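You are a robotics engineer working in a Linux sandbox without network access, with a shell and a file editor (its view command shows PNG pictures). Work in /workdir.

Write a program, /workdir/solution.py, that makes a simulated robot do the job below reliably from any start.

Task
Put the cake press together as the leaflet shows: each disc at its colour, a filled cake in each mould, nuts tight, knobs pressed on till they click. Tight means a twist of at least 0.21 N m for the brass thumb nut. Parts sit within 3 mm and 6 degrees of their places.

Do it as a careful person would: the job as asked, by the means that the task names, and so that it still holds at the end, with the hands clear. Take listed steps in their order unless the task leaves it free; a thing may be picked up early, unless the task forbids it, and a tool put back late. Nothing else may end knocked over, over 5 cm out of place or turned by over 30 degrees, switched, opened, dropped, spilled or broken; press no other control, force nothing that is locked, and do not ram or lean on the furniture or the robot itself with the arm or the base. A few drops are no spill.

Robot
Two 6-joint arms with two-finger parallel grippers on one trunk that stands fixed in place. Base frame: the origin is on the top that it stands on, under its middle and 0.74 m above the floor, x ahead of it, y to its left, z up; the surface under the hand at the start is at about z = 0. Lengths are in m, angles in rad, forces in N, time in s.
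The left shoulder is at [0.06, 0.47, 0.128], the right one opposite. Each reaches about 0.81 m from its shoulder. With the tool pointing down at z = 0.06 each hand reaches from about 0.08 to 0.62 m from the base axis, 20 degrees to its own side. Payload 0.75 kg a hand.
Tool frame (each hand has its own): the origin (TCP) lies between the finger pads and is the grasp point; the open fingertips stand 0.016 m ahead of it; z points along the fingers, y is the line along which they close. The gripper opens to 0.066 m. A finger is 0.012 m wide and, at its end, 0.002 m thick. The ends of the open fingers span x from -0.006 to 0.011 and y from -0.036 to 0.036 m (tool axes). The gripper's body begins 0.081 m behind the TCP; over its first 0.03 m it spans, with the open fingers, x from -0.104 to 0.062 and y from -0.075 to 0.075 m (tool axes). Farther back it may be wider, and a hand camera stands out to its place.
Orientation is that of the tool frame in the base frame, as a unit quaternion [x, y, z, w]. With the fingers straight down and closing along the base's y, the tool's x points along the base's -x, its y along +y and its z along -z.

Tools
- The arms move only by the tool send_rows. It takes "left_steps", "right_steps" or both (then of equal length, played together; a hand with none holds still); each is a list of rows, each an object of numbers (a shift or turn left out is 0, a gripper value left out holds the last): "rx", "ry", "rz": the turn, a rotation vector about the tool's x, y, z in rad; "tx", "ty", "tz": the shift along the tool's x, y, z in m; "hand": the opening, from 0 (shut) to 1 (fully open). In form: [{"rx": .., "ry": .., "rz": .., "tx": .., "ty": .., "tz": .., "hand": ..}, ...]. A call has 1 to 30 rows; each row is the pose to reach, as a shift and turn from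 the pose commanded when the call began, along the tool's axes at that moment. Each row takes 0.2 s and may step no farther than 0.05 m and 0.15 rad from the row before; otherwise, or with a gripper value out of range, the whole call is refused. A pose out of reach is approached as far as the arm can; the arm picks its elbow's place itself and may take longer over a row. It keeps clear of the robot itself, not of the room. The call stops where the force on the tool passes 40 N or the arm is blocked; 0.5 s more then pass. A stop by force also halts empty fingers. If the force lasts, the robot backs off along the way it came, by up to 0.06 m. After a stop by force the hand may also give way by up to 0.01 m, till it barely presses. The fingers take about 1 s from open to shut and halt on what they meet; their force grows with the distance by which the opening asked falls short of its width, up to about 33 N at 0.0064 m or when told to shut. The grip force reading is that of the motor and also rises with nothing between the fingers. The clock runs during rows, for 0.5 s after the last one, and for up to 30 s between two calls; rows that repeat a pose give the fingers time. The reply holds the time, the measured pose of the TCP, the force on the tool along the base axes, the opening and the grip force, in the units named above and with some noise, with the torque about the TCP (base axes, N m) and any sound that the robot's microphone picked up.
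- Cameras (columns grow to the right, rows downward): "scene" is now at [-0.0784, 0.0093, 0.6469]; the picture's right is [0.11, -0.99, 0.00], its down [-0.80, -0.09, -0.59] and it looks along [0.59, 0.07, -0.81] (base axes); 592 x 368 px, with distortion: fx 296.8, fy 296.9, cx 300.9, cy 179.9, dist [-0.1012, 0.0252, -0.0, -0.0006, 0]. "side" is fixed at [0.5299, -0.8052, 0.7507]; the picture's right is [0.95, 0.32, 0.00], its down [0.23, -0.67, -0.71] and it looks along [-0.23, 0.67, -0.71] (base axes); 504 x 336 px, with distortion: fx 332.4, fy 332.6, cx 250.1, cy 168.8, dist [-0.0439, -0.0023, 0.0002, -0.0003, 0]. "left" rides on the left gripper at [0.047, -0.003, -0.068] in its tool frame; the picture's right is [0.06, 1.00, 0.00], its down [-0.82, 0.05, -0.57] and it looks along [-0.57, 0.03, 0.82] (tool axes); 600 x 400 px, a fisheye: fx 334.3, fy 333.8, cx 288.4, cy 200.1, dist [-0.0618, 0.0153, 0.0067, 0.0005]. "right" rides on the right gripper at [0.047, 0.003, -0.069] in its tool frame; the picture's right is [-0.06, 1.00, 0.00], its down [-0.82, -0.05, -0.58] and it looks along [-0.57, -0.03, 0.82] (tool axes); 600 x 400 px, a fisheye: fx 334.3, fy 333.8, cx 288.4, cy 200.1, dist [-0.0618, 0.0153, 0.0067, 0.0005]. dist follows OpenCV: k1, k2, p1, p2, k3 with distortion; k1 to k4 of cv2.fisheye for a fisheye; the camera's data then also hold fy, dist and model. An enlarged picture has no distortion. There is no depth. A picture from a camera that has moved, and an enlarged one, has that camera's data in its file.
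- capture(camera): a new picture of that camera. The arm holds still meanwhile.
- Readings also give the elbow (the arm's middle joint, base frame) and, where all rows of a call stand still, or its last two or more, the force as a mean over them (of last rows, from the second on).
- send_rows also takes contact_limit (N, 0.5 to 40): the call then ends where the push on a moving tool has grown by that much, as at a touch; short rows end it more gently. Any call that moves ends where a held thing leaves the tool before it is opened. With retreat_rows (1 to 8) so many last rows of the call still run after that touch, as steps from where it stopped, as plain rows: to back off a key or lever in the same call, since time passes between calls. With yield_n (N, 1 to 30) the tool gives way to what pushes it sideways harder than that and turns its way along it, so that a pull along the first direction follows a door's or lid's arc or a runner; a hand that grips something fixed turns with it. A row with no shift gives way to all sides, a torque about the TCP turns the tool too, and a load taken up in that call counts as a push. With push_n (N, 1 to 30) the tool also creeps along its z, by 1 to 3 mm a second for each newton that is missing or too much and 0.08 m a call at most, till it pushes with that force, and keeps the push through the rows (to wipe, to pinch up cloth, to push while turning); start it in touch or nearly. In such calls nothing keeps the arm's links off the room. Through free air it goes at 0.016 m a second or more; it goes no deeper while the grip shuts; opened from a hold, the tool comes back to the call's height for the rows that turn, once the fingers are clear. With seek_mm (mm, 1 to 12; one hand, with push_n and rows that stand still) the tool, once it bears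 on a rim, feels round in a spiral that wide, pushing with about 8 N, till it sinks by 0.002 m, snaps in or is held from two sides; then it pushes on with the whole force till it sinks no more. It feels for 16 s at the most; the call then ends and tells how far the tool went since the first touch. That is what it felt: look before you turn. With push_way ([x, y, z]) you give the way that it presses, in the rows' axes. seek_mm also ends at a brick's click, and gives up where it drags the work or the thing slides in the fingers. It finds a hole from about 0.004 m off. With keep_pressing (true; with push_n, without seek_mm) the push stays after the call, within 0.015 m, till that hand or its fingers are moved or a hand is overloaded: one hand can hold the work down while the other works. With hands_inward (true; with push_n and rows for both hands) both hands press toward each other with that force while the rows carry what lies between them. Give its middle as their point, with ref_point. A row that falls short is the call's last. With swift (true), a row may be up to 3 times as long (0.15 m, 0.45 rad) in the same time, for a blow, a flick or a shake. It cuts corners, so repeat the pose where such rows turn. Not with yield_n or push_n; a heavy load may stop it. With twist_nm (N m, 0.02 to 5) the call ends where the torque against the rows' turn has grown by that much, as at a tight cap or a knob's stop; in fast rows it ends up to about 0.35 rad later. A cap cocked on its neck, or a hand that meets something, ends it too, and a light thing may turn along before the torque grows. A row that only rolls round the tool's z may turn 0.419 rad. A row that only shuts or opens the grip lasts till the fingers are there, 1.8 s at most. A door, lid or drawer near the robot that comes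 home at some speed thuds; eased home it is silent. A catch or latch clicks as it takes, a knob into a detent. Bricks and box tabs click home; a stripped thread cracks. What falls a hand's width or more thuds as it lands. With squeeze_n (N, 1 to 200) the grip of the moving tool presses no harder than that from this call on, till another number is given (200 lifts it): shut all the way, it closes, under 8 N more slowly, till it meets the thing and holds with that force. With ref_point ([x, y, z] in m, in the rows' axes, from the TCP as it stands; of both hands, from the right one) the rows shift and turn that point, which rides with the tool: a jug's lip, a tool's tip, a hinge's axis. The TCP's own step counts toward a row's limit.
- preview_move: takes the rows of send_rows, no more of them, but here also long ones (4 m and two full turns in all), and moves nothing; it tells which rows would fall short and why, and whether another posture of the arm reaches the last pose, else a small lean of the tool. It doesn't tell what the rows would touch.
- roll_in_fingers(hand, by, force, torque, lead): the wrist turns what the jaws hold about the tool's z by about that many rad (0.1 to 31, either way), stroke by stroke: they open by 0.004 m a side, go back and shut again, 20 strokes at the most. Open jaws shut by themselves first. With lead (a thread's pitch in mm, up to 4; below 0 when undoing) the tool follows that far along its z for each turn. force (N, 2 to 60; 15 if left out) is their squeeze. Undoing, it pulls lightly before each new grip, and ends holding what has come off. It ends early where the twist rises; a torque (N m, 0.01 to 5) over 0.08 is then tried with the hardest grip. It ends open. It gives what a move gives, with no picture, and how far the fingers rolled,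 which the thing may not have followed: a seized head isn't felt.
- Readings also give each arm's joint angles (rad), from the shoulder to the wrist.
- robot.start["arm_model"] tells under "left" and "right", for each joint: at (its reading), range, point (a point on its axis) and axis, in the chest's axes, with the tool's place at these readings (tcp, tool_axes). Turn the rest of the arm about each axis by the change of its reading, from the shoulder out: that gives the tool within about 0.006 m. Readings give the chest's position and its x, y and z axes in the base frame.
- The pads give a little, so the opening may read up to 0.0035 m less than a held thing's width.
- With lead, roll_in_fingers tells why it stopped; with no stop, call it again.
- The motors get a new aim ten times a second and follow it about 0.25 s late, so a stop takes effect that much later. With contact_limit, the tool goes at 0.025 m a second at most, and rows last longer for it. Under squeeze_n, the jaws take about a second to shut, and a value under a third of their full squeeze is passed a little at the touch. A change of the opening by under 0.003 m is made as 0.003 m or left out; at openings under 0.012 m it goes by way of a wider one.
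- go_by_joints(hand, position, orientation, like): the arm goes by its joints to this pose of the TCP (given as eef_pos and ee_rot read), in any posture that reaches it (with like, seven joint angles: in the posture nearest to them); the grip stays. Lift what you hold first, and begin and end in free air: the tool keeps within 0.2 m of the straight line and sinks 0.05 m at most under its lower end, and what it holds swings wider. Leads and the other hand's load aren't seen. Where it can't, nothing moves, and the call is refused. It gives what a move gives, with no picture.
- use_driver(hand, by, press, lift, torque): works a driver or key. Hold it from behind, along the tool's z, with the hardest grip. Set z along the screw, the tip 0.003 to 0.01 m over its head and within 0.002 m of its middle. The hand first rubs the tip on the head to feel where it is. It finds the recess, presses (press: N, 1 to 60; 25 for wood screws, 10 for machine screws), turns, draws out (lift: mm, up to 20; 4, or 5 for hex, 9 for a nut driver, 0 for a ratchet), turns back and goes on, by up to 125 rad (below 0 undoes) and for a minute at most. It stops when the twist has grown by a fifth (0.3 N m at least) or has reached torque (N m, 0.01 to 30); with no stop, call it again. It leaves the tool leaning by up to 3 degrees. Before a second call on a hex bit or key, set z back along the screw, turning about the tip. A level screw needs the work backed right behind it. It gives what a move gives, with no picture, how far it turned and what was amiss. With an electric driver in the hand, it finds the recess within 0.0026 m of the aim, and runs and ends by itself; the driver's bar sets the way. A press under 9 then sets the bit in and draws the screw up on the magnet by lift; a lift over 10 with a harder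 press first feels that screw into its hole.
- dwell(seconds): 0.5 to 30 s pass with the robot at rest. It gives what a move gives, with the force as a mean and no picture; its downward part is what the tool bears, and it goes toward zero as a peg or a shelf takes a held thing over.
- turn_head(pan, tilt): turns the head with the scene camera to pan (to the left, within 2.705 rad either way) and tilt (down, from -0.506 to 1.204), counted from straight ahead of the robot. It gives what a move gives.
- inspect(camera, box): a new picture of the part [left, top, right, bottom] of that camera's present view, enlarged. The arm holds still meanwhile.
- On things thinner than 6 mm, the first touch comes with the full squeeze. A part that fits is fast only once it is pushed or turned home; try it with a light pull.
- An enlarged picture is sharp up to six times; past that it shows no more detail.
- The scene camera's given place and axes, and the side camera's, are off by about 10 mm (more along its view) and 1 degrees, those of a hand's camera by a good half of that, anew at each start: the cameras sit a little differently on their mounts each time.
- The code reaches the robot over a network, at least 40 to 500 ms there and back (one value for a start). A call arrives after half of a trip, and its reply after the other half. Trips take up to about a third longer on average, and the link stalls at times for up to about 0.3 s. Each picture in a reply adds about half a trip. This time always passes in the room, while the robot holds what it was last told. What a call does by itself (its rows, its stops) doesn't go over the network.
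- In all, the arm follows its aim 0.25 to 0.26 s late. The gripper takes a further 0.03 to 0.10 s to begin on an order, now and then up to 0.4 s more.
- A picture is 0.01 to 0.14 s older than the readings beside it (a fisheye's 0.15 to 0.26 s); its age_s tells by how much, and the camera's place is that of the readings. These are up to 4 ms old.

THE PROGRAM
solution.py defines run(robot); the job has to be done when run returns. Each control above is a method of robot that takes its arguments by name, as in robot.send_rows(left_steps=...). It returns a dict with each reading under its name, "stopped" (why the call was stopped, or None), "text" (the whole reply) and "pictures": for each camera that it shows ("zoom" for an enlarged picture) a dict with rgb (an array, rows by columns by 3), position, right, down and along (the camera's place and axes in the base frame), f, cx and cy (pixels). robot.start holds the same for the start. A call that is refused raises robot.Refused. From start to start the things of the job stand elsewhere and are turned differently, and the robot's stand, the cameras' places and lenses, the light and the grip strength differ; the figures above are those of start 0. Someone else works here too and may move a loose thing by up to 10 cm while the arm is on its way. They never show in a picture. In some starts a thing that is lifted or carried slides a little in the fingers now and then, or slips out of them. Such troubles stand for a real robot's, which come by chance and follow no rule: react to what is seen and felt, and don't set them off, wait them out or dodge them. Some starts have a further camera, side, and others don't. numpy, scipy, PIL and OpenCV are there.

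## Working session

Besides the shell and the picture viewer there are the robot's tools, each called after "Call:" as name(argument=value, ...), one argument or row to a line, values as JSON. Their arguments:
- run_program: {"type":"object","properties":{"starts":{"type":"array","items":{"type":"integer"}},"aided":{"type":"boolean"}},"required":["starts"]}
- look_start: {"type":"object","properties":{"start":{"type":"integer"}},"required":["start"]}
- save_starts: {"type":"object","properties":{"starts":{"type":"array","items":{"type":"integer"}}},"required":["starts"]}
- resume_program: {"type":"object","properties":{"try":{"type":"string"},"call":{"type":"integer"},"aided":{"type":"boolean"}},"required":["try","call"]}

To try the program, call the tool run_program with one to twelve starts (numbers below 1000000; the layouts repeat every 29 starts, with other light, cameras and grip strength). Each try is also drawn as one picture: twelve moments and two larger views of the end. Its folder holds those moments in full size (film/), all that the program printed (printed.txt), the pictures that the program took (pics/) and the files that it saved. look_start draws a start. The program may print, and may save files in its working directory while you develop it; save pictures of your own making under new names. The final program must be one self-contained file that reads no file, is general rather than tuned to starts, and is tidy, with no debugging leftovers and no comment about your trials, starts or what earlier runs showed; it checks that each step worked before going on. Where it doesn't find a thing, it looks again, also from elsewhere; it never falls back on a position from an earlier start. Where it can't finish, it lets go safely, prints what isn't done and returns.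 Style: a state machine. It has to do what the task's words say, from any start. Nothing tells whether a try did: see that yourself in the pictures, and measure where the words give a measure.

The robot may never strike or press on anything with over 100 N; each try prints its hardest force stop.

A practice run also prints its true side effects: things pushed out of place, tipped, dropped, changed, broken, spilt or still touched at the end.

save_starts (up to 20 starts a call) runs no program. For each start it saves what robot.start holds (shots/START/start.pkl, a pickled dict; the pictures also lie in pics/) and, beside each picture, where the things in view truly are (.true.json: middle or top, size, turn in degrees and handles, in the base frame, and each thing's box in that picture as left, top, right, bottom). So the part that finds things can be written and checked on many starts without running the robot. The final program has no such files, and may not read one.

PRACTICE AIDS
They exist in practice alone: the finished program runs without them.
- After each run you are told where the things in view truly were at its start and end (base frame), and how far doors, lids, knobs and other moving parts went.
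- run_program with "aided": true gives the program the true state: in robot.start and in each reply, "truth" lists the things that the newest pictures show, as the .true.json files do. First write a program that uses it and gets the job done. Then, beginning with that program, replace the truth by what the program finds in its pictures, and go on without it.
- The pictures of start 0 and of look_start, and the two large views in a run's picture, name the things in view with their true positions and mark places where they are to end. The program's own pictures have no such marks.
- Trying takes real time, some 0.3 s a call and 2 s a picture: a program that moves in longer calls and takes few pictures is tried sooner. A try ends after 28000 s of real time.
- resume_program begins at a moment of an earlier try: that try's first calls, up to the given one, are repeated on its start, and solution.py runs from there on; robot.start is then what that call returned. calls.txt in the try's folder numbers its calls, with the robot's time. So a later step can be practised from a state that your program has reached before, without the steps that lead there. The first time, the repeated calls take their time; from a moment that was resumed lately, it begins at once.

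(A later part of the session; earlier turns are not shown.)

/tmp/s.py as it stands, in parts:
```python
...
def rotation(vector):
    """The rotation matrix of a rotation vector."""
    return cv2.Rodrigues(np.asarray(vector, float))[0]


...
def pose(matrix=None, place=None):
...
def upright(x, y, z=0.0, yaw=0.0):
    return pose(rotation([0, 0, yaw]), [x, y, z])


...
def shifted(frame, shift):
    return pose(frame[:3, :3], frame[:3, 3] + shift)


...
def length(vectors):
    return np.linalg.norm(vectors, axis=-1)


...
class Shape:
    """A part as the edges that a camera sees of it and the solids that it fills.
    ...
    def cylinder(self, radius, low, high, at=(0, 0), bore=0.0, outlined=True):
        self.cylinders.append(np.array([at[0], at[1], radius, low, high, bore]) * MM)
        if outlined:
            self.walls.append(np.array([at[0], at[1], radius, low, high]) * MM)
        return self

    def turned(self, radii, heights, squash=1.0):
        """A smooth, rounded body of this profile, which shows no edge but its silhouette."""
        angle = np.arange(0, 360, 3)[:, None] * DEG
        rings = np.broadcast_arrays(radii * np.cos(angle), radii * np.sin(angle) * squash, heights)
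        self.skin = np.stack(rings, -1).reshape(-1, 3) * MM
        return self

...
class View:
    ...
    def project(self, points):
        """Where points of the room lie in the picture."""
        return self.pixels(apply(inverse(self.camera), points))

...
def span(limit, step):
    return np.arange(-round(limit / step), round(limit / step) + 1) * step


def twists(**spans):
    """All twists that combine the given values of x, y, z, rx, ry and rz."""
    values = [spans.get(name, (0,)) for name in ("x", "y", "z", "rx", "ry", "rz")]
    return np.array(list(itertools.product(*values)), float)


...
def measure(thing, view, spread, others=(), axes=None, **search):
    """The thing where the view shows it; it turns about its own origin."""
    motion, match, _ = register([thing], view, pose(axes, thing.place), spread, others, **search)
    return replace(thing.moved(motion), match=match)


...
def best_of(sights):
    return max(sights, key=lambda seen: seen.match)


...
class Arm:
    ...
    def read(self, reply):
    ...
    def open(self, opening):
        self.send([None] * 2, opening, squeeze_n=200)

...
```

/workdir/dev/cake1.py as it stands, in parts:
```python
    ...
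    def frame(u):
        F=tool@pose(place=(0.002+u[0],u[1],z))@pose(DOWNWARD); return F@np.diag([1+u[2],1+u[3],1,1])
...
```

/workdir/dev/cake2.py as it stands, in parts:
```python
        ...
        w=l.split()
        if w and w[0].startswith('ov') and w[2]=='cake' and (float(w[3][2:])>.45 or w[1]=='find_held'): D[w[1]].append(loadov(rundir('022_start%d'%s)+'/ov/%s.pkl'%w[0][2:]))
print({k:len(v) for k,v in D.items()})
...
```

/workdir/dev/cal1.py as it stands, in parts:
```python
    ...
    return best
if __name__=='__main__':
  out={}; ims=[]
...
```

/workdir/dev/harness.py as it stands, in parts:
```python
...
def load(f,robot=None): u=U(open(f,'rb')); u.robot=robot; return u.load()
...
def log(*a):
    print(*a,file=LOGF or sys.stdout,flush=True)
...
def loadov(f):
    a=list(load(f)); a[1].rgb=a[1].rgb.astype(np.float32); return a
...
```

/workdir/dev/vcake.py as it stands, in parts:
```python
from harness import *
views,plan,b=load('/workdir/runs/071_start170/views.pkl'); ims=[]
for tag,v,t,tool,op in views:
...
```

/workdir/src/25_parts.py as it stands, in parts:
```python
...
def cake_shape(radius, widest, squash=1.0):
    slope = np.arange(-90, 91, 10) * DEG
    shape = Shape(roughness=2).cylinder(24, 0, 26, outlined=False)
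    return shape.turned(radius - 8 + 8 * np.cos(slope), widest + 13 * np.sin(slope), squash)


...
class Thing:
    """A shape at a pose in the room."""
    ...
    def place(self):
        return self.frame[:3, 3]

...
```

```bash
cd /workdir; cat src/20_shapes.py; cd dev; cat harness.py ed.py | head -170
```

```text
# ---------------------------------------------------------------------------
# Shapes of the parts
# ---------------------------------------------------------------------------

class Shape:
    """A part as the edges that a camera sees of it and the solids that it fills.

    Sizes are given in millimetres, in a frame whose origin is the middle of the underside.
    """

    def __init__(self, spacing=2.0, roughness=1.0):
        self.spacing = spacing
        self.roughness = roughness   # how many times farther its edges stray than those of a machined part
        self.points = np.zeros((0, 3))
        self.tangents = np.zeros((0, 3))
        self.walls = []
        self.skin = None
        self.cylinders = []
        self.boxes = []

    def _add(self, points, tangents):
        self.points = np.vstack([self.points, points * MM])
        self.tangents = np.vstack([self.tangents, tangents])
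        return self

    def circle(self, radius, z, at=(0, 0)):
        count = max(12, int(2 * np.pi * radius / self.spacing))
        angle = np.arange(count) * 2 * np.pi / count
        cos, sin = np.cos(angle), np.sin(angle)
        points = np.c_[at[0] + radius * cos, at[1] + radius * sin, np.full(count, z)]
        return self._add(points, np.c_[-sin, cos, np.zeros(count)])

    def lobes(self, radius, depth, count, z):
        """A circle that waves in and out by the depth, so many times."""
        angle = (np.arange(6 * count) + 0.5) * np.pi / (3 * count)
        here, ahead = ((radius + depth * np.cos(count * turn))[:, None] * np.c_[np.cos(turn), np.sin(turn), 0 * turn]
                       for turn in (angle, angle + 1e-4))
        return self._add(here + z * UP, unit(ahead - here))

    def line(self, start, end, spacing=None):
        start, end = np.array(start, float), np.array(end, float)
        count = max(2, int(length(end - start) / (spacing or self.spacing)) - 1)
        share = (np.arange(count)[:, None] + 1) / (count + 1)
        return self._add(start + share * (end - start), np.tile(unit(end - start), (count, 1)))

    def rectangle(self, xs, ys, z, spacing=None):
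        corners = [(xs[0], ys[0], z), (xs[1], ys[0], z), (xs[1], ys[1], z), (xs[0], ys[1], z)]
        for index in range(4):
            self.line(corners[index - 1], corners[index], spacing)
        return self

    def cylinder(self, radius, low, high, at=(0, 0), bore=0.0, outlined=True):
        self.cylinders.append(np.array([at[0], at[1], radius, low, high, bore]) * MM)
        if outlined:
            self.walls.append(np.array([at[0], at[1], radius, low, high]) * MM)
        return self

    def turned(self, radii, heights, squash=1.0):
        """A smooth, rounded body of this profile, which shows no edge but its silhouette."""
        angle = np.arange(0, 360, 3)[:, None] * DEG
        rings = np.broadcast_arrays(radii * np.cos(angle), radii * np.sin(angle) * squash, heights)
        self.skin = np.stack(rings, -1).reshape(-1, 3) * MM
        return self

    def box(self, xs, ys, zs):
        self.boxes.append(np.array([xs, ys, zs], float).T * MM)
        return self

    def outline(self, eye):
        """Points on the edges and silhouettes seen from the eye, and the tangents there."""
        points, tangents = [self.points], [self.tangents]
        for x, y, radius, low, high in self.walls:
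            distance = np.hypot(eye[0] - x, eye[1] - y)
            if distance < 1.2 * radius:
                continue
            count = max(1, int((high - low) / (self.spacing * MM)) - 1)
            heights = low + (np.arange(count) + 1) / (count + 1) * (high - low)
            for side in (-1, 1):
                angle = np.arctan2(eye[1] - y, eye[0] - x) + side * np.arccos(radius / distance)
                foot = [x + radius * np.cos(angle), y + radius * np.sin(angle), 0]
                points.append(foot + heights[:, None] * UP)
                tangents.append(np.tile(side * UP, (count, 1)))
        points, tangents = np.vstack(points), np.vstack(tangents)
        seen = ~self.hides(eye, points, -0.15 * MM)
        points, tangents = points[seen], tangents[seen]
        if self.skin is not None:
            points, tangents = map(np.vstack, zip((points, tangents), self.silhouette(eye)))
        return points, tangents

    def silhouette(self, eye):
        """Evenly spaced points round the smooth body as seen from the eye, and the tangents there."""
        sight = self.skin.mean(0) - eye
        across = np.linalg.svd(sight[None])[2][1:]
        flat = (self.skin - eye) @ across.T * (sight @ sight / ((self.skin - eye) @ sight))[:, None] / MM
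        rim = cv2.convexHull(np.float32(flat), returnPoints=False)[:, 0]
        rim = np.r_[rim, rim[0]]
        way = np.r_[0, np.cumsum(length(np.diff(flat[rim], axis=0)))]
        steps = np.linspace(0, way[-1], int(way[-1] / self.spacing), endpoint=False)
        points = np.array([np.interp(steps, way, values) for values in self.skin[rim].T]).T
        rays = unit(points - eye)
        return points, unit(np.roll(rays, -1, 0) - np.roll(rays, 1, 0))

    def hides(self, eye, points, margin):
        """Which points the solids, grown by the margin, hide from the eye."""
        way = points - eye
        way[np.abs(way) < 1e-9] = 1e-9
        hidden = np.zeros(len(points), bool)
        skin = 0.15 * MM
        for x, y, radius, low, high, bore in self.cylinders:
            ends = (np.array([[low + skin], [high - skin]]) - eye[2]) / way[:, 2]
            enter, leave = circle_crossings(eye[:2] - (x, y), way[:, :2], radius + margin)
            enter = np.maximum(np.maximum(enter, ends.min(0)), 0)
            leave = np.minimum(np.minimum(leave, ends.max(0)), 1)
            inside = enter < leave
            if bore:
                first, last = circle_crossings(eye[:2] - (x, y), way[:, :2], bore - margin)
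                inside &= (enter < first) | (leave > last)
            hidden |= inside
        for box in self.boxes:
            grown = box + np.array([[-1], [1]]) * [margin, margin, -skin]
            ends = (grown[:, None] - eye) / way
            hidden |= np.maximum(ends.min(0).max(1), 0) < np.minimum(ends.max(0).min(1), 1)
        return hidden

    def bounds(self):
        """The lowest and the highest corner of a box round the solids."""
        corners = [corner for box in self.boxes for corner in box]
        for x, y, radius, low, high, _ in self.cylinders:
            corners += [(x - radius, y - radius, low), (x + radius, y + radius, high)]
        return np.min(corners, 0), np.max(corners, 0)

    def distance(self, points):
        """How far each point is from the solids, counting bores as filled."""
        nearest = np.full(points.shape[:-1], np.inf)
        for x, y, radius, low, high, _ in self.cylinders:
            across = np.hypot(points[..., 0] - x, points[..., 1] - y) - radius
            along = np.maximum(low - points[..., 2], points[..., 2] - high)
            outside = np.hypot(np.maximum(across, 0), np.maximum(along, 0))
            nearest = np.minimum(nearest, outside + np.minimum(np.maximum(across, along), 0))
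        for box in self.boxes:
            excess = np.maximum(box[0] - points, points - box[1])
            outside = length(np.maximum(excess, 0))
            nearest = np.minimum(nearest, outside + np.minimum(excess.max(-1), 0))
        return nearest


def circle_crossings(start, ways, radius):
    """Where lines from one start enter and leave a circle about the origin."""
    square = (ways ** 2).sum(1)
    middle = -(ways @ start) / square
    half = np.sqrt(np.maximum(middle ** 2 - (start @ start - radius ** 2) / square, 0))
    return middle - half, middle + half


"""Development wrapper: log.txt, overlays (ov/), checkpoints (ck/NCALL_STATE.pkl)."""
import sys; sys.path.insert(0,'/workdir/dev')
import lib,io,traceback
from lib import *
CONST={k:v for k,v in vars(lib).items() if isinstance(v,(Kind,Shape))}
CONST.update({k.name+'.shape':k.shape for k in KINDS})
LEVELS={}
class P(pickle.Pickler):
    def persistent_id(s,o):
        if isinstance(o,Spy): return 'robot'
        if isinstance(o,lib.State): return 'State.'+o.name
        if isinstance(o,np.ndarray) and o.ndim==3 and o.shape[0]>800 and o.min()<0:
            f=LEVELS.get(id(o))
            if not f: f=LEVELS[id(o)]='/workdir/view/levels_%d.npy'%time.time_ns(); np.save(f,o.astype(np.float16))
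            return f
        for k,v in CONST.items():
            if v is o: return k
class U(pickle.Unpickler):
    robot=None
    def persistent_load(s,k):
        if k.endswith('.npy'):
            if k not in LEVELS: LEVELS[k]=np.load(k).astype(np.float32); LEVELS[id(LEVELS[k])]=k
            return LEVELS[k]
        return s.robot if k=='robot' else lib.State[k[6:]] if k.startswith('State.') else CONST[k]
def save(o,f): P(open(f,'wb')).dump(o)
def load(f,robot=None): u=U(open(f,'rb')); u.robot=robot; return u.load()
LOGF=None
def log(*a):
    print(*a,file=LOGF or sys.stdout,flush=True)
def f1(v): return '['+' '.join('%.1f'%x for x in np.ravel(v))+']'
KNOWN=('stops so far','clock','left_','right_','chest','head pan','left joints','right joints')
class Spy:
    def __init__(s,robot,n=0): s.r=robot; s.n=n; s.start=robot.start; s.Refused=robot.Refused; s.clock=0; s.truth=None; s.replies=[]
    def __getattr__(s,name):
        def call(**kw):
            r=getattr(s.r,name)(**kw); s.n+=name!='preview_move'; s.clock=r.get('clock',s.clock); s.last=r
            if r.get('truth') and r.get('pictures'): s.truth=r['truth']
            s.replies.append((s.n,name,kw,{k:v for k,v in r.items() if k!='pictures'}))
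            if name not in('capture','inspect'):
                x=[l for l in r['text'].split('\n') if l.strip() and not l.startswith(KNOWN)]
                if x: log('    #%d %s:'%(s.n,name),' / '.join(x)[:600])
            return r
        return call
_reg=lib.register; NOV=[0]
def register(things,view,pivot,spread,others=(),trials=None,blur=2.0,tries=1):
    r=_reg(things,view,pivot,spread,others,trials,blur,tries)
    if view.size[0]<1000 and LOGF and not QUIET[0] and sys._getframe(1).f_code.co_name!='best_rest':
        NOV[0]+=1; t=things[0]; name=t.kind.name if t.kind else 'plate' if len(things)==1 else 'all'
        log('    ov%d %s %s m=%.2f'%(NOV[0],sys._getframe(2 if sys._getframe(1).f_code.co_name=='measure' else 1).f_code.co_name,name,r[1]),f1(difference(inverse(pivot)@r[0]@pivot,np.eye(4))*1000))
        cv2.imwrite('ov/%d.jpg'%NOV[0],overlay(things,view,r[0],others))
        v=object.__new__(View); v.__dict__.update(view.__dict__,_directions={},rgb=view.rgb.astype(np.float16))
        save((things,v,pivot,spread,others,trials,blur,tries),'ov/%d.pkl'%NOV[0])
    return r
QUIET=[False]
def loadov(f):
    a=list(load(f)); a[1].rgb=a[1].rgb.astype(np.float32); return a
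def overlay(things,view,motion,others,sc=1):
    mv=[t.moved(motion) for t in things]; oth=[o for o in others if o not in things]
    e=np.vstack([visible_edges(t,view,mv+oth) for t in mv])
    return draw(view,[Outline(view,e[:,:3],e[:,3:],lambda x:inverse(view.camera))],0,sc)
lib.register=register
def begin(robot,ck=None):
    global LOGF
    LOGF=open('log.txt','w')
    for d in('ov','ck'):
        t='/tmp/dev_runs/%s_%d/%s'%(os.path.basename(os.getcwd()),time.time(),d); os.makedirs(t,exist_ok=True); os.symlink(t,d)
    if ck:
        spy=Spy(robot,int(os.path.basename(ck).split('_')[0])); A,spy.start=load(ck,spy)
        upgrade(A)
        for k,v in dict(failures=Counter(),nudges=0,tight=False).items(): A.__dict__.setdefault(k,v)
    else: spy=Spy(robot); A=Assembly(spy)
    return A,spy
def go(A,spy,until=lambda A:False):
    try:
        while A.state is not State.DONE and not until(A):
            st=A.state; slim={'pictures':{'scene':spy.start['pictures']['scene']}}
            save((A,slim),'ck/%04d_%s.pkl'%(spy.n,st.name)); t=time.process_time(); n=spy.n
            so=sys.stdout; sys.stdout=buf=io.StringIO()
            try: A.step()
            finally: sys.stdout=so
            if buf.getvalue(): print(buf.getvalue(),end=''); log('!!',buf.getvalue().strip())
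            x=''
            if st is State.CHOOSE and A.state is State.APPROACH:
                T=A.transfer; x='%s %d %s %s from %s lean %.0f cost %.1f'%(A.job[0].name,A.job[1],T.pick.arm.hand,'final' if T.final else 'to '+f1(T.goal[:2,3]*1000),f1(T.part.place*1000),180-lean_of(T.pick.tool)/DEG,T.cost)
            elif A.arm and A.arm.held: x='w=%.1f part-goal %s'%(A.arm.opening*1000,f1(((A.arm.tool@A.arm.held.frame)[:3,3]-A.transfer.goal[:3,3])*1000))
            elif st in(State.VERIFY,State.VERIFY_CAKE): x='part-goal %s tilt %.1f'%(f1((A.transfer.part.place-A.transfer.goal[:3,3])*1000),lean_of(A.transfer.part.frame)/DEG)+' '+truth_near(spy,A.job[0].name,A.transfer.goal[:3,3]+A.job[0].height/2*UP)
            log('%s%s #%d t=%.0f cpu=%.1f'%('' if st is State.CHOOSE else '  ',st.name,n,spy.clock,time.process_time()-t),x)
        save((A,{'pictures':{'scene':spy.start['pictures']['scene']}}),'ck/%04d_END.pkl'%spy.n)
    except Exception: log(traceback.format_exc()); print(traceback.format_exc()[-600:])
    pickle.dump(spy.replies,open('replies.pkl','wb'))
def rundir(n): return sorted(glob.glob('/workdir/runs/%s*'%n.rstrip('/')))[0]
def picture(run,n):
    f=[f for f in glob.glob(rundir(run)+'/pics/%03d_*.json'%n) if 'true' not in f][0]
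    d=json.load(open(f)); d['rgb']=cv2.imread(f[:-4]+'png')[...,::-1]; return d
def replies(run): return {n:(name,kw,r) for n,name,kw,r in pickle.load(open(rundir(run)+'/replies.pkl','rb'))}
class Replay:
    """Feeds the zoom pictures of a run, from call n on."""
    def __init__(s,run,n=0):
        s.run=run; s.ns=sorted(int(os.path.basename(f).split('_')[0]) for f in glob.glob(rundir(run)+'/pics/*zoom*.png')); s.ns=[k for k in s.ns if k>n]
        s.start={'pictures':{'scene':dict(json.load(open('/workdir/start0/pics/000_scene.json')),rgb=np.zeros((368,592,3)))}}
    def inspect(s,**kw): return {'pictures':{'zoom':picture(s.run,s.ns.pop(0))}}
def showplan(plan,things,out='/workdir/view/a.png',sc=1):
    im=overlay(things,plan,np.eye(4),[]); cv2.imwrite(out,cv2.resize(im,None,fx=sc,fy=sc,interpolation=cv2.INTER_AREA))
def truth_near(spy,name,near):
    T=spy.truth['things'] if isinstance(spy.truth,dict) else spy.truth or []
    c=sorted([t for t in T if name in t['name']],key=lambda t:length(np.array(t['centre'])-near))
    return 'TRUE %s tilt %s'%(f1((np.array(c[0]['centre'])-near)*1000),c[0]['tilt']) if c else ''
def upgrade(A):
    if A.transfer: A.transfer.__dict__.setdefault('grip',Grip(A.transfer.part.kind,getattr(A.transfer,'lean',0.0)))
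    for a in A.arms: a.__dict__.setdefault('clicked',False)
    A.bench.__dict__.setdefault('first_levels',None); A.bench.__dict__.setdefault('ghosts',[])
    if not any(t.shape is MAST for t in A.bench.furniture): A.bench.furniture.append(Thing(MAST,MAST_POSE))
    return A
def ckpt(run,pat): return upgrade(load(sorted(glob.glob('/workdir/runs/%s/ck/*%s*'%(run,pat)))[0])[0])
def at_job(run,job):
    for f in sorted(glob.glob('/workdir/runs/%s/ck/*CHOOSE*'%run)):
        A=load(f)[0]
        if len(A.bench.seated)==JOBS.index(job): return upgrade(A)
def pic_of_call(run,call):
    R=replies(run); ns=sorted({int(os.path.basename(f).split('_')[0]) for f in glob.glob(rundir(run)+'/pics/*.png')}-{0})
    calls=[n for n in sorted(R) if R[n][0] in('capture','inspect')]; assert len(ns)==len(calls),(len(ns),len(calls))
    return picture(run,ns[calls.index(call)])
import glob
def sub(n, old, new):
    path=glob.glob('/workdir/src/%s*'%n)[0]
    s=open(path).read(); assert s.count(old)==1,(path,old[:70],s.count(old)); open(path,'w').write(s.replace(old,new))
def between(n, a, b, new):
    """replace from the start of a up to (not including) b"""
    path=glob.glob('/workdir/src/%s*'%n)[0]
    s=open(path).read(); assert s.count(a)==1,(path,a,s.count(a)); i=s.index(a); j=s.index(b,i+len(a)) if b else len(s); open(path,'w').write(s[:i]+new+s[j:])
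```

```bash
cd /workdir/dev; cat src_list 2>/dev/null; cat lib.py | head -60; python - <<'E'
from harness import *
views,plan,b=load('/workdir/runs/071_start170/views.pkl')
ims=[]
for tag,v,t,tool,op in views:
    c=np.array(t['centre']); px=v.project(c[None])[0]
    print(tag,c,t['tilt'],px.round(),v.size,(v.camera[:3,3]-c).round(3))
    x,y=px.astype(int); r=110
    im=cv2.copyMakeBorder(np.uint8(np.clip(v.rgb,0,255))[...,::-1],300,300,300,300,cv2.BORDER_CONSTANT)[y+300-r:y+300+r,x+300-r:x+300+r]
    im=cv2.resize(im,(330,330),interpolation=cv2.INTER_CUBIC); cv2.putText(im,tag,(3,14),0,.5,(0,0,255),1); ims.append(im)
while len(ims)%4: ims.append(ims[0]*0)
cv2.imwrite('/workdir/view/a.png',np.vstack([np.hstack(ims[i:i+4]) for i in range(0,len(ims),4)]))
E
```

```text
import glob,pickle,json,sys,os,time
for _f in sorted(glob.glob('/workdir/src/*.py')): exec(compile(open(_f).read(),_f,'exec'))
np.set_printoptions(precision=2,suppress=True,linewidth=200)
def draw(view,outs,x,sc=2):
    im=cv2.resize(np.clip(view.rgb,0,255).astype(np.uint8)[...,::-1],None,fx=sc,fy=sc,interpolation=cv2.INTER_CUBIC)
    for o in outs:
        if o.view is not view or not len(o.points): continue
        for p,m in zip(o.pixels(x),o.matched(x)):
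            cv2.circle(im,tuple(np.round(((p+.5)*sc-.5)*8).astype(int).tolist()),7,(0,255,0) if m else (0,0,255),-1,cv2.LINE_AA,3)
    return im
def tile(ims,cols,out='/workdir/view/a.png'):
    h=max(i.shape[0] for i in ims); w=max(i.shape[1] for i in ims); rows=-(-len(ims)//cols)
    M=np.zeros((rows*h,cols*w,3),np.uint8)
    for k,i in enumerate(ims): M[k//cols*h:k//cols*h+i.shape[0],k%cols*w:k%cols*w+i.shape[1]]=i
    cv2.imwrite(out,M)
def lean_of(frame): return float(np.arccos(np.clip(frame[2, 2], -1, 1)))
held [ 0.3  -0.02  0.11] 91 [282. 129.] [600 400] [ 0.   -0.01  0.11]
over [ 0.28 -0.23  0.06] 91 [284. 129.] [600 400] [ 0.   -0.01  0.11]
down [ 0.28 -0.23  0.03] 89 [283. 130.] [600 400] [ 0.   -0.01  0.11]
open [ 0.28 -0.22  0.03] 81 [274. 138.] [600 400] [ 0.   -0.01  0.11]
clear [ 0.22 -0.2   0.01] 180 [323. 233.] [600 400] [ 0.06 -0.03  0.16]
edge 0 0 [ 0.22 -0.2   0.01] 180 [287.  88.] [600 400] [-0.04  0.    0.14]
edge 40 -30 [ 0.22 -0.2   0.01] 180 [288. 152.] [600 400] [0.   0.01 0.15]
edge 80 30 [ 0.22 -0.2   0.01] 180 [278.  35.] [600 400] [-0.02 -0.08  0.11]
edge 120 40 [ 0.22 -0.2   0.01] 180 [273.  32.] [600 400] [ 0.04 -0.08  0.08]
edge 40 40 [ 0.22 -0.2   0.01] 180 [280.  34.] [600 400] [-0.07 -0.05  0.08]
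edge 80 0 [ 0.22 -0.2   0.01] 180 [284. 112.] [600 400] [-0.01 -0.04  0.11]
```

```bash
cd /workdir; cat src/30_vision.py
```

```text
# ---------------------------------------------------------------------------
# Pictures, and fitting shapes to the edges in them
# ---------------------------------------------------------------------------

class View:
    """A picture with its lens, the pose given for its camera and the best estimate of that pose."""

    def __init__(self, picture, blur=0.7):
        self.rgb = cv2.GaussianBlur(np.asarray(picture["rgb"], np.float32), (0, 0), blur)
        self.size = np.array(self.rgb.shape[1::-1])
        self.focal = np.array([picture["f"], picture.get("fy", picture["f"])])
        self.centre = np.array([picture["cx"], picture["cy"]])
        self.model = picture.get("model")
        self.dist = np.array(picture.get("dist", np.zeros(5)), float)
        axes = np.array([picture["right"], picture["down"], picture["along"]]).T
        self.given = pose(Rotation.from_matrix(axes).as_matrix(), picture["position"])
        self.camera = self.given
        self.blocked = np.zeros(self.rgb.shape[:2], bool)   # covered by the robot
        self.changed = np.zeros(self.rgb.shape[:2], bool)   # not as at the start, for no known reason
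        self._directions = {}

    @cached_property
    def gain(self):
        """The factors that give the table's wood its known colour."""
        colours = self.rgb[~self.blocked][::17]
        warm = colours[colours[:, 0] > 1.2 * colours[:, 2] + 10]
        return WOOD / np.median(warm if len(warm) else colours, 0)

    def pixels(self, points):
        """Where points of the camera's frame lie in the picture."""
        x, y, z = np.moveaxis(points, -1, 0)
        k = self.dist
        if self.model == "fisheye":
            radius = np.maximum(np.hypot(x, y), 1e-12)
            angle = np.minimum(np.arctan2(radius, z), 1.5)
            scale = angle * np.polyval([k[3], k[2], k[1], k[0], 1], angle ** 2) / radius
            x, y = x * scale, y * scale
        else:
            x, y = x / np.maximum(z, 1e-3), y / np.maximum(z, 1e-3)
            if self.model:
                square = np.minimum(x * x + y * y, 4.0)
                scale = np.polyval([k[4], k[1], k[0], 1], square)
                x, y = (x * scale + 2 * k[2] * x * y + k[3] * (square + 2 * x * x),
                        y * scale + 2 * k[3] * x * y + k[2] * (square + 2 * y * y))
        return np.stack([x, y], -1) * self.focal + self.centre

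    def project(self, points):
        """Where points of the room lie in the picture."""
        return self.pixels(apply(inverse(self.camera), points))

    def rays(self, pixels):
        """The directions, in the camera's frame, in which pixels look."""
        flat = (np.asarray(pixels, float).reshape(-1, 2) - self.centre) / self.focal
        if self.model == "fisheye":
            radius = angle = length(flat)
            for _ in range(8):
                angle = radius / np.polyval([*self.dist[::-1], 1], angle ** 2)
            return np.c_[unit(flat) * np.sin(angle)[:, None], np.cos(angle)]
        if self.model:
            flat = cv2.undistortPointsIter(flat[:, None], np.eye(3), self.dist, None, None,
                                           (cv2.TERM_CRITERIA_COUNT, 30, 0))[:, 0]
        return unit(np.c_[flat, np.ones(len(flat))])

    def on_level(self, pixels, height):
        """The points of the room at that height which the pixels show."""
        rays, eye = self.rays(pixels) @ self.camera[:3, :3].T, self.camera[:3, 3]
        return eye + rays * (height - eye[2]) / rays[:, 2:]

    def shows(self, pixels, border=3):
        """Which pixels are in the picture and not covered by the robot."""
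        inside = ((pixels > border) & (pixels < self.size - 1 - border)).all(-1)
        spots = np.clip(np.round(pixels), 0, self.size - 1).astype(int)
        return inside & ~self.blocked[spots[..., 1], spots[..., 0]]

    def close_to(self, point):
        """Whether the picture shows details of less than a millimetre there."""
        return self.focal[0] * MM > 1.8 * length(point - self.camera[:3, 3])

    def unshaded(self):
        """The view with nothing but its hues, so that light and shade make no edges."""
        view = copy(self)
        levels = np.log(cv2.GaussianBlur(self.rgb, (0, 0), 0.7) + 6)
        view.rgb, view._directions = 250 * (levels - levels.mean(-1, keepdims=True)), {}
        return view

    def without_relief(self):
        """The view without thin bright lines, such as the ridges of a pattern."""
        view, brush = copy(self), cv2.getStructuringElement(cv2.MORPH_ELLIPSE, (9, 9))
        view.rgb, view._directions = cv2.morphologyEx(self.rgb, cv2.MORPH_OPEN, brush), {}
        return view

    def directions(self, blur):
        if blur not in self._directions:
            field = edge_directions(self.rgb)
            field[self.blocked] = 0
            self._directions[blur] = cv2.GaussianBlur(field, (0, 0), blur)
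        return self._directions[blur]

    def agreement(self, pixels, normals, blur):
        """How well the picture's edges near the pixels run across the normals."""
        x, y = np.moveaxis(normals, -1, 0)
        cos, sin = np.moveaxis(sample(self.directions(blur), pixels), -1, 0)
        return ((x * x - y * y) * cos + 2 * x * y * sin) / (x * x + y * y + 1e-18)

    def edges_near(self, pixels, normals, reach):
        """For each pixel, the offset along its normal to the best edge, and that edge's weight."""
        steps = np.arange(-np.ceil(reach) - 1, np.ceil(reach) + 1.1, 0.5)
        line = pixels[:, None] + steps[:, None] * normals[:, None]
        aside = (normals[:, ::-1] * (1, -1))[:, None]
        left, middle, right = (sample(self.rgb, line + side * aside) for side in (-1, 0, 1))
        profile = (left + middle + right) / 3
        across = length(profile[:, 2:] - profile[:, :-2])
        along = length(right - left)[:, 2:-2] / 2
        before, peak, after = across[:, :-2], across[:, 1:-1], across[:, 2:]
        steps = steps[2:-2]
        is_edge = (peak >= before) & (peak > after) & (peak > 2.5) & (along < 0.6 * peak)
        merit = is_edge * np.sqrt(peak) * np.exp(-(steps / reach) ** 2)
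        best = np.arange(len(pixels)), merit.argmax(1)
        bend = np.minimum(before[best] - 2 * peak[best] + after[best], -1e-6)
        offset = steps[best[1]] + np.clip(0.25 * (before[best] - after[best]) / bend, -0.5, 0.5)
        return offset, is_edge[best] * peak[best] ** 2 / (peak[best] ** 2 + 36)


def sample(image, pixels):
    """The image's values at a two-dimensional array of pixels."""
    return cv2.remap(image, pixels.astype(np.float32), None, cv2.INTER_LINEAR)


def edge_directions(rgb, faint=4.0):
    """Cosine and sine of twice the direction across the edge at each pixel; small where faint."""
    dx = cv2.Sobel(rgb, cv2.CV_32F, 1, 0, scale=1 / 8)
    dy = cv2.Sobel(rgb, cv2.CV_32F, 0, 1, scale=1 / 8)
    xx, yy, xy = (dx * dx).sum(-1), (dy * dy).sum(-1), (dx * dy).sum(-1)
    return np.dstack([xx - yy, 2 * xy]) / (xx + yy + faint ** 2)[..., None]


class Outline:
    """The edges of a shape in one view; placing maps the unknowns to its pose before the camera."""

    def __init__(self, view, points, tangents, placing):
        self.view, self.points, self.tangents, self.placing = view, points, tangents, placing

    def thinned(self, count):
        step = max(1, len(self.points) // count)
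        return Outline(self.view, self.points[::step], self.tangents[::step], self.placing)

    def pixels(self, unknowns):
        return self.view.pixels(apply(self.placing(unknowns), self.points))

    def drawn(self, unknowns):
        """The outline's pixels and its normals there."""
        frame = self.placing(unknowns)
        pixels = self.view.pixels(apply(frame, self.points))
        ahead = self.view.pixels(apply(frame, self.points + 1e-5 * self.tangents))
        return pixels, unit(ahead - pixels)[:, ::-1] * (1, -1)

    def likeness(self, trials, blur):
        """How well the outline runs along edges of the picture, for each trial of the unknowns."""
        scores = []
        ends = np.stack([self.points, self.points + 1e-5 * self.tangents])[:, None]
        for batch in np.array_split(trials, len(trials) // 500 + 1):
            frames = np.array([self.placing(trial) for trial in batch])
            pixels, ahead = self.view.pixels(ends @ frames[:, :3, :3].transpose(0, 2, 1)
                                             + frames[:, None, :3, 3])
            scores.append(self.view.agreement(pixels, (ahead - pixels)[..., ::-1] * (1, -1), blur).sum(1))
        return np.concatenate(scores)

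    def promising(self, trials, blur, count):
        """The trials that look most like the picture, each well apart from the better ones."""
        chosen = []
        for trial in trials[np.argsort(-self.likeness(trials, blur))[:40 * count]]:
            if len(chosen) < count and all(length(self.pixels(trial) - self.pixels(other)).mean() > 2 * blur
                                           for other in chosen):
                chosen.append(trial)
        return chosen

    def matched(self, unknowns, within=1.2):
        """Which of the outline's points have an edge of the picture at them."""
        offset, weight = self.view.edges_near(*self.drawn(unknowns), 2 * within)
        return (np.abs(offset) < within) & (weight > 0.2)


def fit(outlines, start, spread, reaches):
    """Draws the outlines onto the edges near them, searching less far in each round.

    spread holds the standard deviations of the unknowns about zero.
    Returns the unknowns and their covariance.
    """
    unknowns = np.array(start, float)
    prior = np.diag(np.asarray(spread, float) ** -2.0)
    information = prior
    outlines = [outline for outline in outlines if len(outline.points)]
    for reach in reaches if outlines else ():
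        slopes, offsets, weights = [], [], []
        for outline in outlines:
            pixels, normals = outline.drawn(unknowns)
            offset, weight = outline.view.edges_near(pixels, normals, reach)
            moved = [outline.pixels(unknowns + step) for step in 1e-6 * np.eye(len(unknowns))]
            slopes.append(((np.array(moved) - pixels) * normals).sum(-1).T / 1e-6)
            offsets.append(offset)
            weights.append(weight * outline.view.shows(pixels))
        slopes, offsets, weights = np.vstack(slopes), np.hstack(offsets), np.hstack(weights)
        step = np.zeros(len(unknowns))
        for scale in np.array([1.0, 0.6, 0.4, 0.3, 0.3]) * reach:
            trust = weights / (1 + ((offsets - slopes @ step) / scale) ** 2) ** 2
            weighted = slopes.T * trust / max(1.0, reach / 2) ** 2
            information = weighted @ slopes + prior
            step = np.linalg.solve(information, weighted @ offsets - prior @ unknowns)
        unknowns += step
    return unknowns, np.linalg.inv(information)
```

View /workdir/view/a.png

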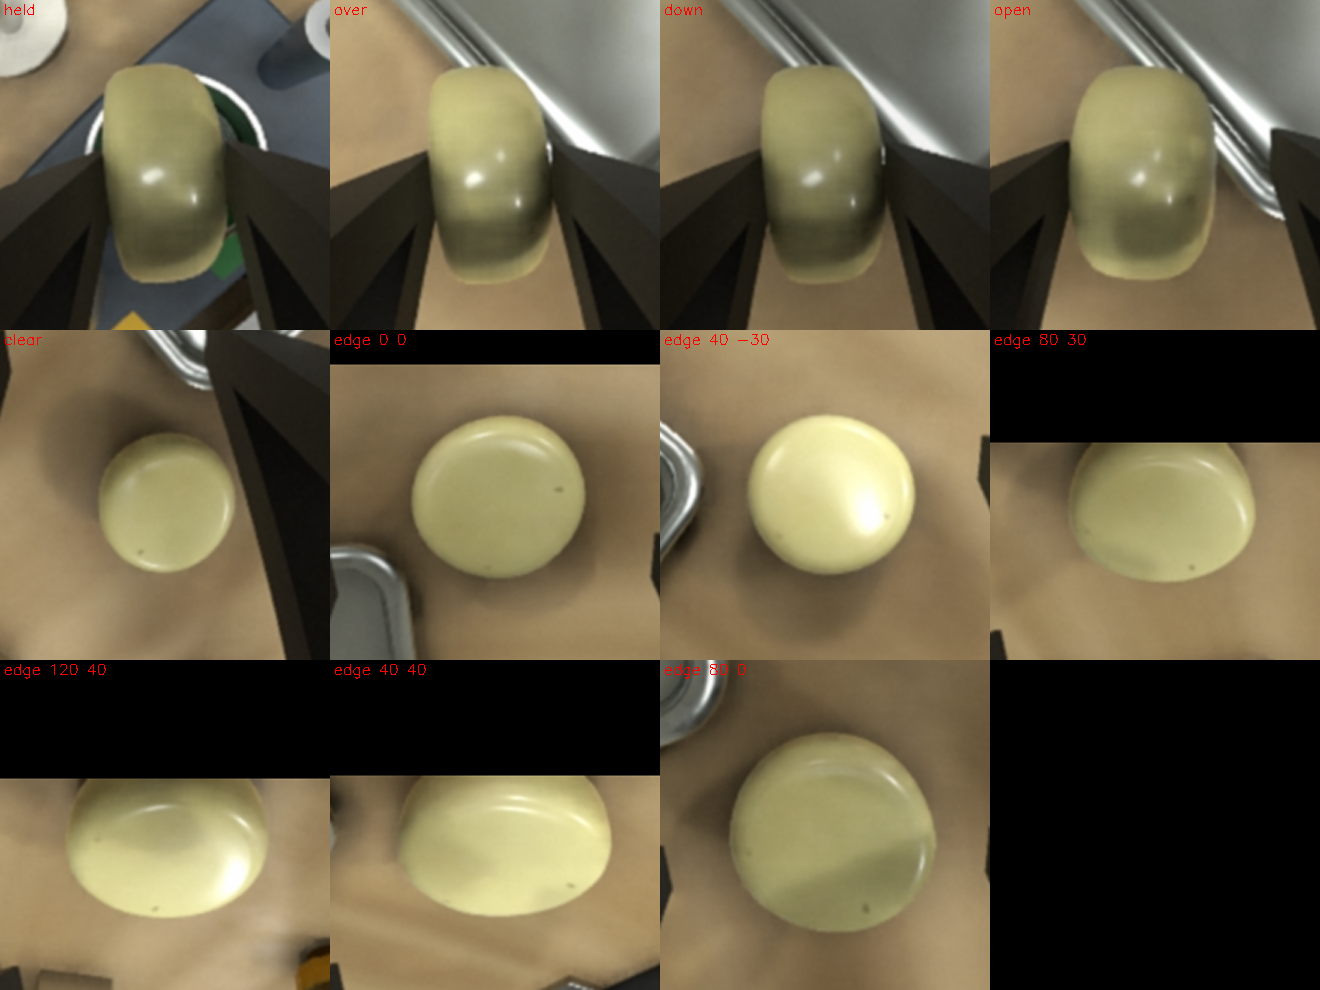

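```bash
cd /workdir/dev; ls /tmp/dev_runs | wc -l; ls /tmp/dev_runs | tail -45 | tr '\n' ' '; grep -h "find_part cake" ../runs/066_start170/log.txt | head -20; du -sh /tmp/dev_runs; df -h /tmp | tail -1
```

```text
29
065_start157_1798819524 065_start158_1798819536 065_start159_1798819525 065_start160_1798819548 065_start161_1798819533 065_start162_1798819526 065_start163_1798819544 065_start164_1798819536 065_start165_1798819536 065_start166_1798819525 065_start167_1798819547 065_start168_1798819546 066_start169_1798824296 066_start170_1798824285 066_start171_1798824285 066_start172_1798824285 066_start173_1798824272 066_start174_1798824283 066_start175_1798824295 066_start176_1798824274 066_start177_1798824274 066_start178_1798824294 066_start179_1798824273 066_start180_1798824297 067_start173_1798827553 068_start173_1798827967 069_start173_1798828050 070_start170_1798829562 071_start170_1798831221     ov150 find_part cake m=0.87 [-0.3 0.7 -0.0 0.0 -0.0 -0.0]
    ov151 find_part cake m=0.87 [-0.3 0.3 -0.0 0.0 0.0 -0.0]
    ov163 find_part cake m=0.93 [-1.0 1.1 0.0 0.0 0.0 -0.0]
    ov164 find_part cake m=0.84 [0.1 -0.7 0.0 0.0 0.0 0.0]
    ov176 find_part cake m=0.93 [-0.9 0.0 -0.0 -0.0 -0.0 0.0]
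    ov177 find_part cake m=0.93 [0.4 0.4 0.0 -0.0 -0.0 0.0]
14G	/tmp/dev_runs
/dev/vda        252G   20G   62G  24% /
```

```bash
cd /workdir/dev; cat > prof.py <<'E'
from harness import *
import re
def flipped(p): return replace(p,frame=p.frame@pose(rotation([np.pi,0,0]),CAKE.height*UP))
def data():
    D=[]
    for run in sorted(glob.glob('/workdir/runs/06[56]_*')):
        for n in re.findall(r'ov(\d+) find_part cake',open(run+'/log.txt').read()):
            things,v,pivot,spread,others,trials,blur,tries=loadov(run+'/ov/%s.pkl'%n)
            D.append((run[-12:]+':'+n,things[0],v,others,0))
    views,plan,b=load('/workdir/runs/071_start170/views.pkl')
    for tag,v,t,tool,op in views[4:]:
        D.append((tag,Thing(CAKE.shape,upright(*t['centre'][:2]),CAKE),v,[],1))
    return D
if __name__=='__main__':
    D=data(); out=[]
    for name,p,v,others,inv in D:
        p=replace(p,frame=upright(*p.place))
        tr=twists(x=span(.008,.001),y=span(.008,.001))
        a=measure(p,v,(.01,.01,0,0,0,0),others,trials=tr,tries=3)
        b=measure(flipped(a),v,(.01,.01,0,0,0,0),others,trials=tr,tries=3)
        c=best_of([measure(replace(a,frame=shifted(a.frame,z*UP)),v,(.01,.01,.02,0,0,0),others,trials=tr,tries=2) for z in (0,.008)])
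        e=v.camera[:3,3]-a.centre
        out.append((inv,a.match,b.match,(c.place[2]-p.place[2])*1e3,c.match,length(e)*1e3,np.arccos(e[2]/length(e))/DEG))
        if inv or b.match>a.match-.15 or abs(out[-1][3])>3: print(name,np.array(out[-1]),'z0 %.1f'%(p.place[2]*1e3))
    out=np.array(out); u=out[out[:,0]==0]; print(len(u),u.mean(0),u.std(0),u.min(0),u.max(0))
E
time python prof.py
```

```text
Traceback (most recent call last):
  File "/workdir/dev/prof.py", line 15, in <module>
    D=data(); out=[]
  File "/workdir/dev/prof.py", line 8, in data
    things,v,pivot,spread,others,trials,blur,tries=loadov(run+'/ov/%s.pkl'%n)
                                                   ~~~~~~^^^^^^^^^^^^^^^^^^^^
  File "/workdir/dev/harness.py", line 56, in loadov
    a=list(load(f)); a[1].rgb=a[1].rgb.astype(np.float32); return a
           ~~~~^^^
  File "/workdir/dev/harness.py", line 26, in load
    def load(f,robot=None): u=U(open(f,'rb')); u.robot=robot; return u.load()
                                ~~~~^^^^^^^^
FileNotFoundError: [Errno 2] No such file or directory: '/workdir/runs/065_start157/ov/129.pkl'

real	0m0.631s
user	0m0.645s
sys	0m0.065s
```

```bash
cd /workdir/dev; ls -la ../runs/065_start157 | head -20; ls ../runs/065_start157/ov/ | head -3;  ls ../runs/066_start170/ov/ | wc -l; sed -i 's/06\[56\]_\*/066_*/' prof.py; time python prof.py
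```

```text
total 5948
drwxr-xr-x   4 agent agent    4096 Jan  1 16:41 .
drwxr-xr-x 168 agent agent    4096 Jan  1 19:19 ..
-rw-r--r--   1 agent agent   23017 Jan  1  1970 calls.txt
lrwxrwxrwx   1 agent agent      40 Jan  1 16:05 ck -> /tmp/dev_runs/065_start157_1798819524/ck
drwxr-xr-x   2 agent agent    4096 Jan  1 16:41 film
-rw-r--r--   1 agent agent 1416243 Jan  1  1970 film.png
-rw-r--r--   1 agent agent   36243 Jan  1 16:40 log.txt
lrwxrwxrwx   1 agent agent      40 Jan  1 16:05 ov -> /tmp/dev_runs/065_start157_1798819524/ov
drwxr-xr-x   2 agent agent   20480 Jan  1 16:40 pics
-rw-r--r--   1 agent agent       0 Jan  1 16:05 printed.txt
-rw-r--r--   1 agent agent 4567959 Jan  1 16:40 replies.pkl
-rw-r--r--   1 agent agent     330 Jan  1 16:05 solution.py
358
066_start169:129 [  0.     0.8    0.69   2.07   0.9  123.51  43.34] z0 4.0
066_start169:130 [  0.     0.65   0.54   1.83   0.84 110.6   50.92] z0 4.3
066_start169:142 [  0.     0.75   0.78   2.27   0.93 132.27  28.19] z0 4.0
066_start169:159 [  0.     0.8    0.72   2.22   0.91 136.12  21.55] z0 4.0
066_start169:160 [  0.     0.86   0.78   1.92   0.93 117.24  24.8 ] z0 4.1
066_start171:157 [  0.     0.9    0.85   0.55   0.93 125.85  19.14] z0 4.0
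066_start171:158 [  0.     0.93   0.78   0.45   0.93 106.43  22.34] z0 4.0
066_start171:171 [  0.     0.79   0.77   1.5    0.87 107.73  23.22] z0 4.1
066_start172:159 [  0.     0.88   0.77   0.91   0.89 122.06  26.73] z0 4.0
066_start172:176 [  0.     0.8    0.71   1.24   0.88 107.81  24.9 ] z0 4.2
066_start172:188 [  0.     0.8    0.72   1.32   0.93 126.12  20.2 ] z0 4.0
066_start173:144 [  0.     0.79   0.79   1.87   0.8  124.19  26.86] z0 4.0
066_start173:145 [  0.     0.8    0.72   2.62   0.83 105.84  31.32] z0 4.1
066_start173:158 [  0.     0.8    0.66   0.78   0.84 107.61  23.18] z0 4.1
066_start173:170 [  0.     0.78   0.67   1.52   0.9  125.93  19.83] z0 4.0
066_start173:171 [  0.     0.77   0.73   1.16   0.91 107.3   23.02] z0 4.1
066_start174:172 [  0.     0.84   0.79   1.04   0.93 130.46  24.7 ] z0 4.0
066_start174:198 [  0.     0.79   0.65   1.3    0.89 133.35  17.31] z0 4.0
066_start175:130 [  0.     0.79   0.69   0.75   0.89 121.15  32.41] z0 4.0
066_start176:142 [  0.     0.78   0.74   1.44   0.83 131.98  27.4 ] z0 4.0
066_start176:143 [  0.     0.88   0.77   2.88   0.74 114.96  31.75] z0 4.1
066_start176:155 [  0.     0.83   0.77   1.35   0.93 135.75  20.56] z0 4.0
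066_start177:160 [  0.     0.8    0.75   0.96   0.93 122.53  26.76] z0 4.0
066_start177:186 [  0.     0.89   0.76   0.6    0.87 126.86  19.2 ] z0 4.0
066_start177:187 [  0.     0.89   0.74   1.47   0.85 107.46  23.39] z0 4.1
066_start178:144 [  0.     0.85   0.8    1.41   0.89 132.15  26.23] z0 4.0
066_start178:145 [  0.     0.88   0.73   1.26   0.86 114.91  30.9 ] z0 4.1
066_start178:170 [  0.     0.81   0.79   1.33   0.91 135.23  19.45] z0 4.0
066_start178:171 [  0.     0.77   0.62   1.28   0.88 117.24  22.99] z0 4.1
066_start179:159 [  0.     0.78   0.78   2.15   0.91 128.97  26.7 ] z0 4.0
066_start179:160 [  0.     0.84   0.72   1.4    0.85 110.34  31.65] z0 4.2
066_start179:172 [  0.     0.87   0.8    0.58   0.88 130.92  19.03] z0 4.0
066_start179:173 [  0.     0.83   0.79   1.12   0.91 111.84  23.28] z0 4.1
066_start180:159 [  0.     0.79   0.74   1.48   0.91 121.2   27.68] z0 4.0
066_start180:186 [  0.     0.82   0.68   0.9    0.91 105.94  24.75] z0 4.1
clear [  1.     0.78   0.91   7.66   0.91 177.39  23.33] z0 0.0
edge 0 0 [  1.     0.63   0.79   6.32   0.93 146.02  16.79] z0 0.0
edge 40 -30 [  1.     0.8    0.82   5.99   0.93 149.98   3.07] z0 0.0
edge 80 30 [  1.     0.84   0.74   0.54   0.87 137.19  38.96] z0 0.0
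edge 120 40 [  1.     0.66   0.5    4.18   0.88 127.22  48.77] z0 0.0
edge 40 40 [  1.     0.59   0.75   6.35   0.86 126.1   49.12] z0 0.0
edge 80 0 [  1.     0.73   0.76   5.38   0.82 121.45  22.14] z0 0.0
76 [  0.     0.85   0.67   1.09   0.89 119.91  24.24] [ 0.    0.06  0.09  0.64  0.04 10.03  7.86] [  0.     0.65   0.48  -0.66   0.74 104.55   3.43] [  0.     0.93   0.85   2.88   0.93 138.94  50.92]ls: cannot access '../runs/065_start157/ov/': No such file or directory

real	0m15.978s
user	0m15.089s
sys	0m0.286s
```

```bash
cd /workdir/dev; cat > prof2.py <<'E'
from prof import *
D=data()
D=[d for i,d in enumerate(D) if d[4] or i%2==0]
tr=twists(x=span(.008,.001),y=span(.008,.001))
A=[measure(flipped(p) if inv else replace(p,frame=upright(*p.place)),v,(.01,.01,0,0,0,0),o,trials=tr,tries=3) for n,p,v,o,inv in D]
def shape(R,zw,ct,cb,top=26,bot=0):
    s=np.arange(-90,91,10)*DEG; up=s>0
    c=np.where(up,ct,cb); h=np.where(up,top-zw,zw-bot)
    return Shape(roughness=2).cylinder(24,0,26,outlined=False).turned(R-c+c*np.cos(s),zw+h*np.sin(s))
def ev(sh):
    m=np.array([measure(replace(a,shape=sh),d[2],(.01,.01,0,0,0,0),d[3]).match for a,d in zip(A,D)]); inv=np.array([d[4] for d in D])>0
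    return m[~inv].mean(),m[~inv].min(),m[inv].mean(),m[inv].min()
print(np.round(ev(CAKE.shape),3),np.round(ev(cake_shape(24,10)),3))
for R in (24,24.3):
  for zw in (9,10.5,12):
    for ct in (9,13):
      for cb in (5,8):
        print(R,zw,ct,cb,'%.3f %.3f %.3f %.3f'%ev(shape(R,zw,ct,cb)))
E
time python prof2.py
```

```text
[0.85 0.75 0.76 0.56] [0.89 0.81 0.82 0.64]
24 9 9 5 0.836 0.725 0.837 0.702
24 9 9 8 0.844 0.762 0.874 0.807
24 9 13 5 0.872 0.775 0.829 0.719
24 9 13 8 0.861 0.750 0.854 0.793
24 10.5 9 5 0.794 0.700 0.849 0.737
24 10.5 9 8 0.808 0.716 0.870 0.759
24 10.5 13 5 0.890 0.800 0.854 0.737
24 10.5 13 8 0.875 0.738 0.849 0.741
24 12 9 5 0.761 0.679 0.865 0.750
24 12 9 8 0.775 0.667 0.857 0.741
24 12 13 5 0.855 0.716 0.878 0.789
24 12 13 8 0.852 0.716 0.836 0.741
24.3 9 9 5 0.741 0.646 0.752 0.614
24.3 9 9 8 0.744 0.646 0.812 0.696
24.3 9 13 5 0.862 0.765 0.753 0.596
24.3 9 13 8 0.867 0.765 0.808 0.684
24.3 10.5 9 5 0.722 0.622 0.788 0.643
24.3 10.5 9 8 0.727 0.622 0.848 0.754
24.3 10.5 13 5 0.814 0.695 0.789 0.661
24.3 10.5 13 8 0.819 0.695 0.853 0.789
24.3 12 9 5 0.701 0.585 0.803 0.625
24.3 12 9 8 0.704 0.585 0.874 0.707
24.3 12 13 5 0.767 0.598 0.802 0.607
24.3 12 13 8 0.770 0.598 0.876 0.724
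real	0m18.250s
user	0m18.108s
sys	0m0.189s
```

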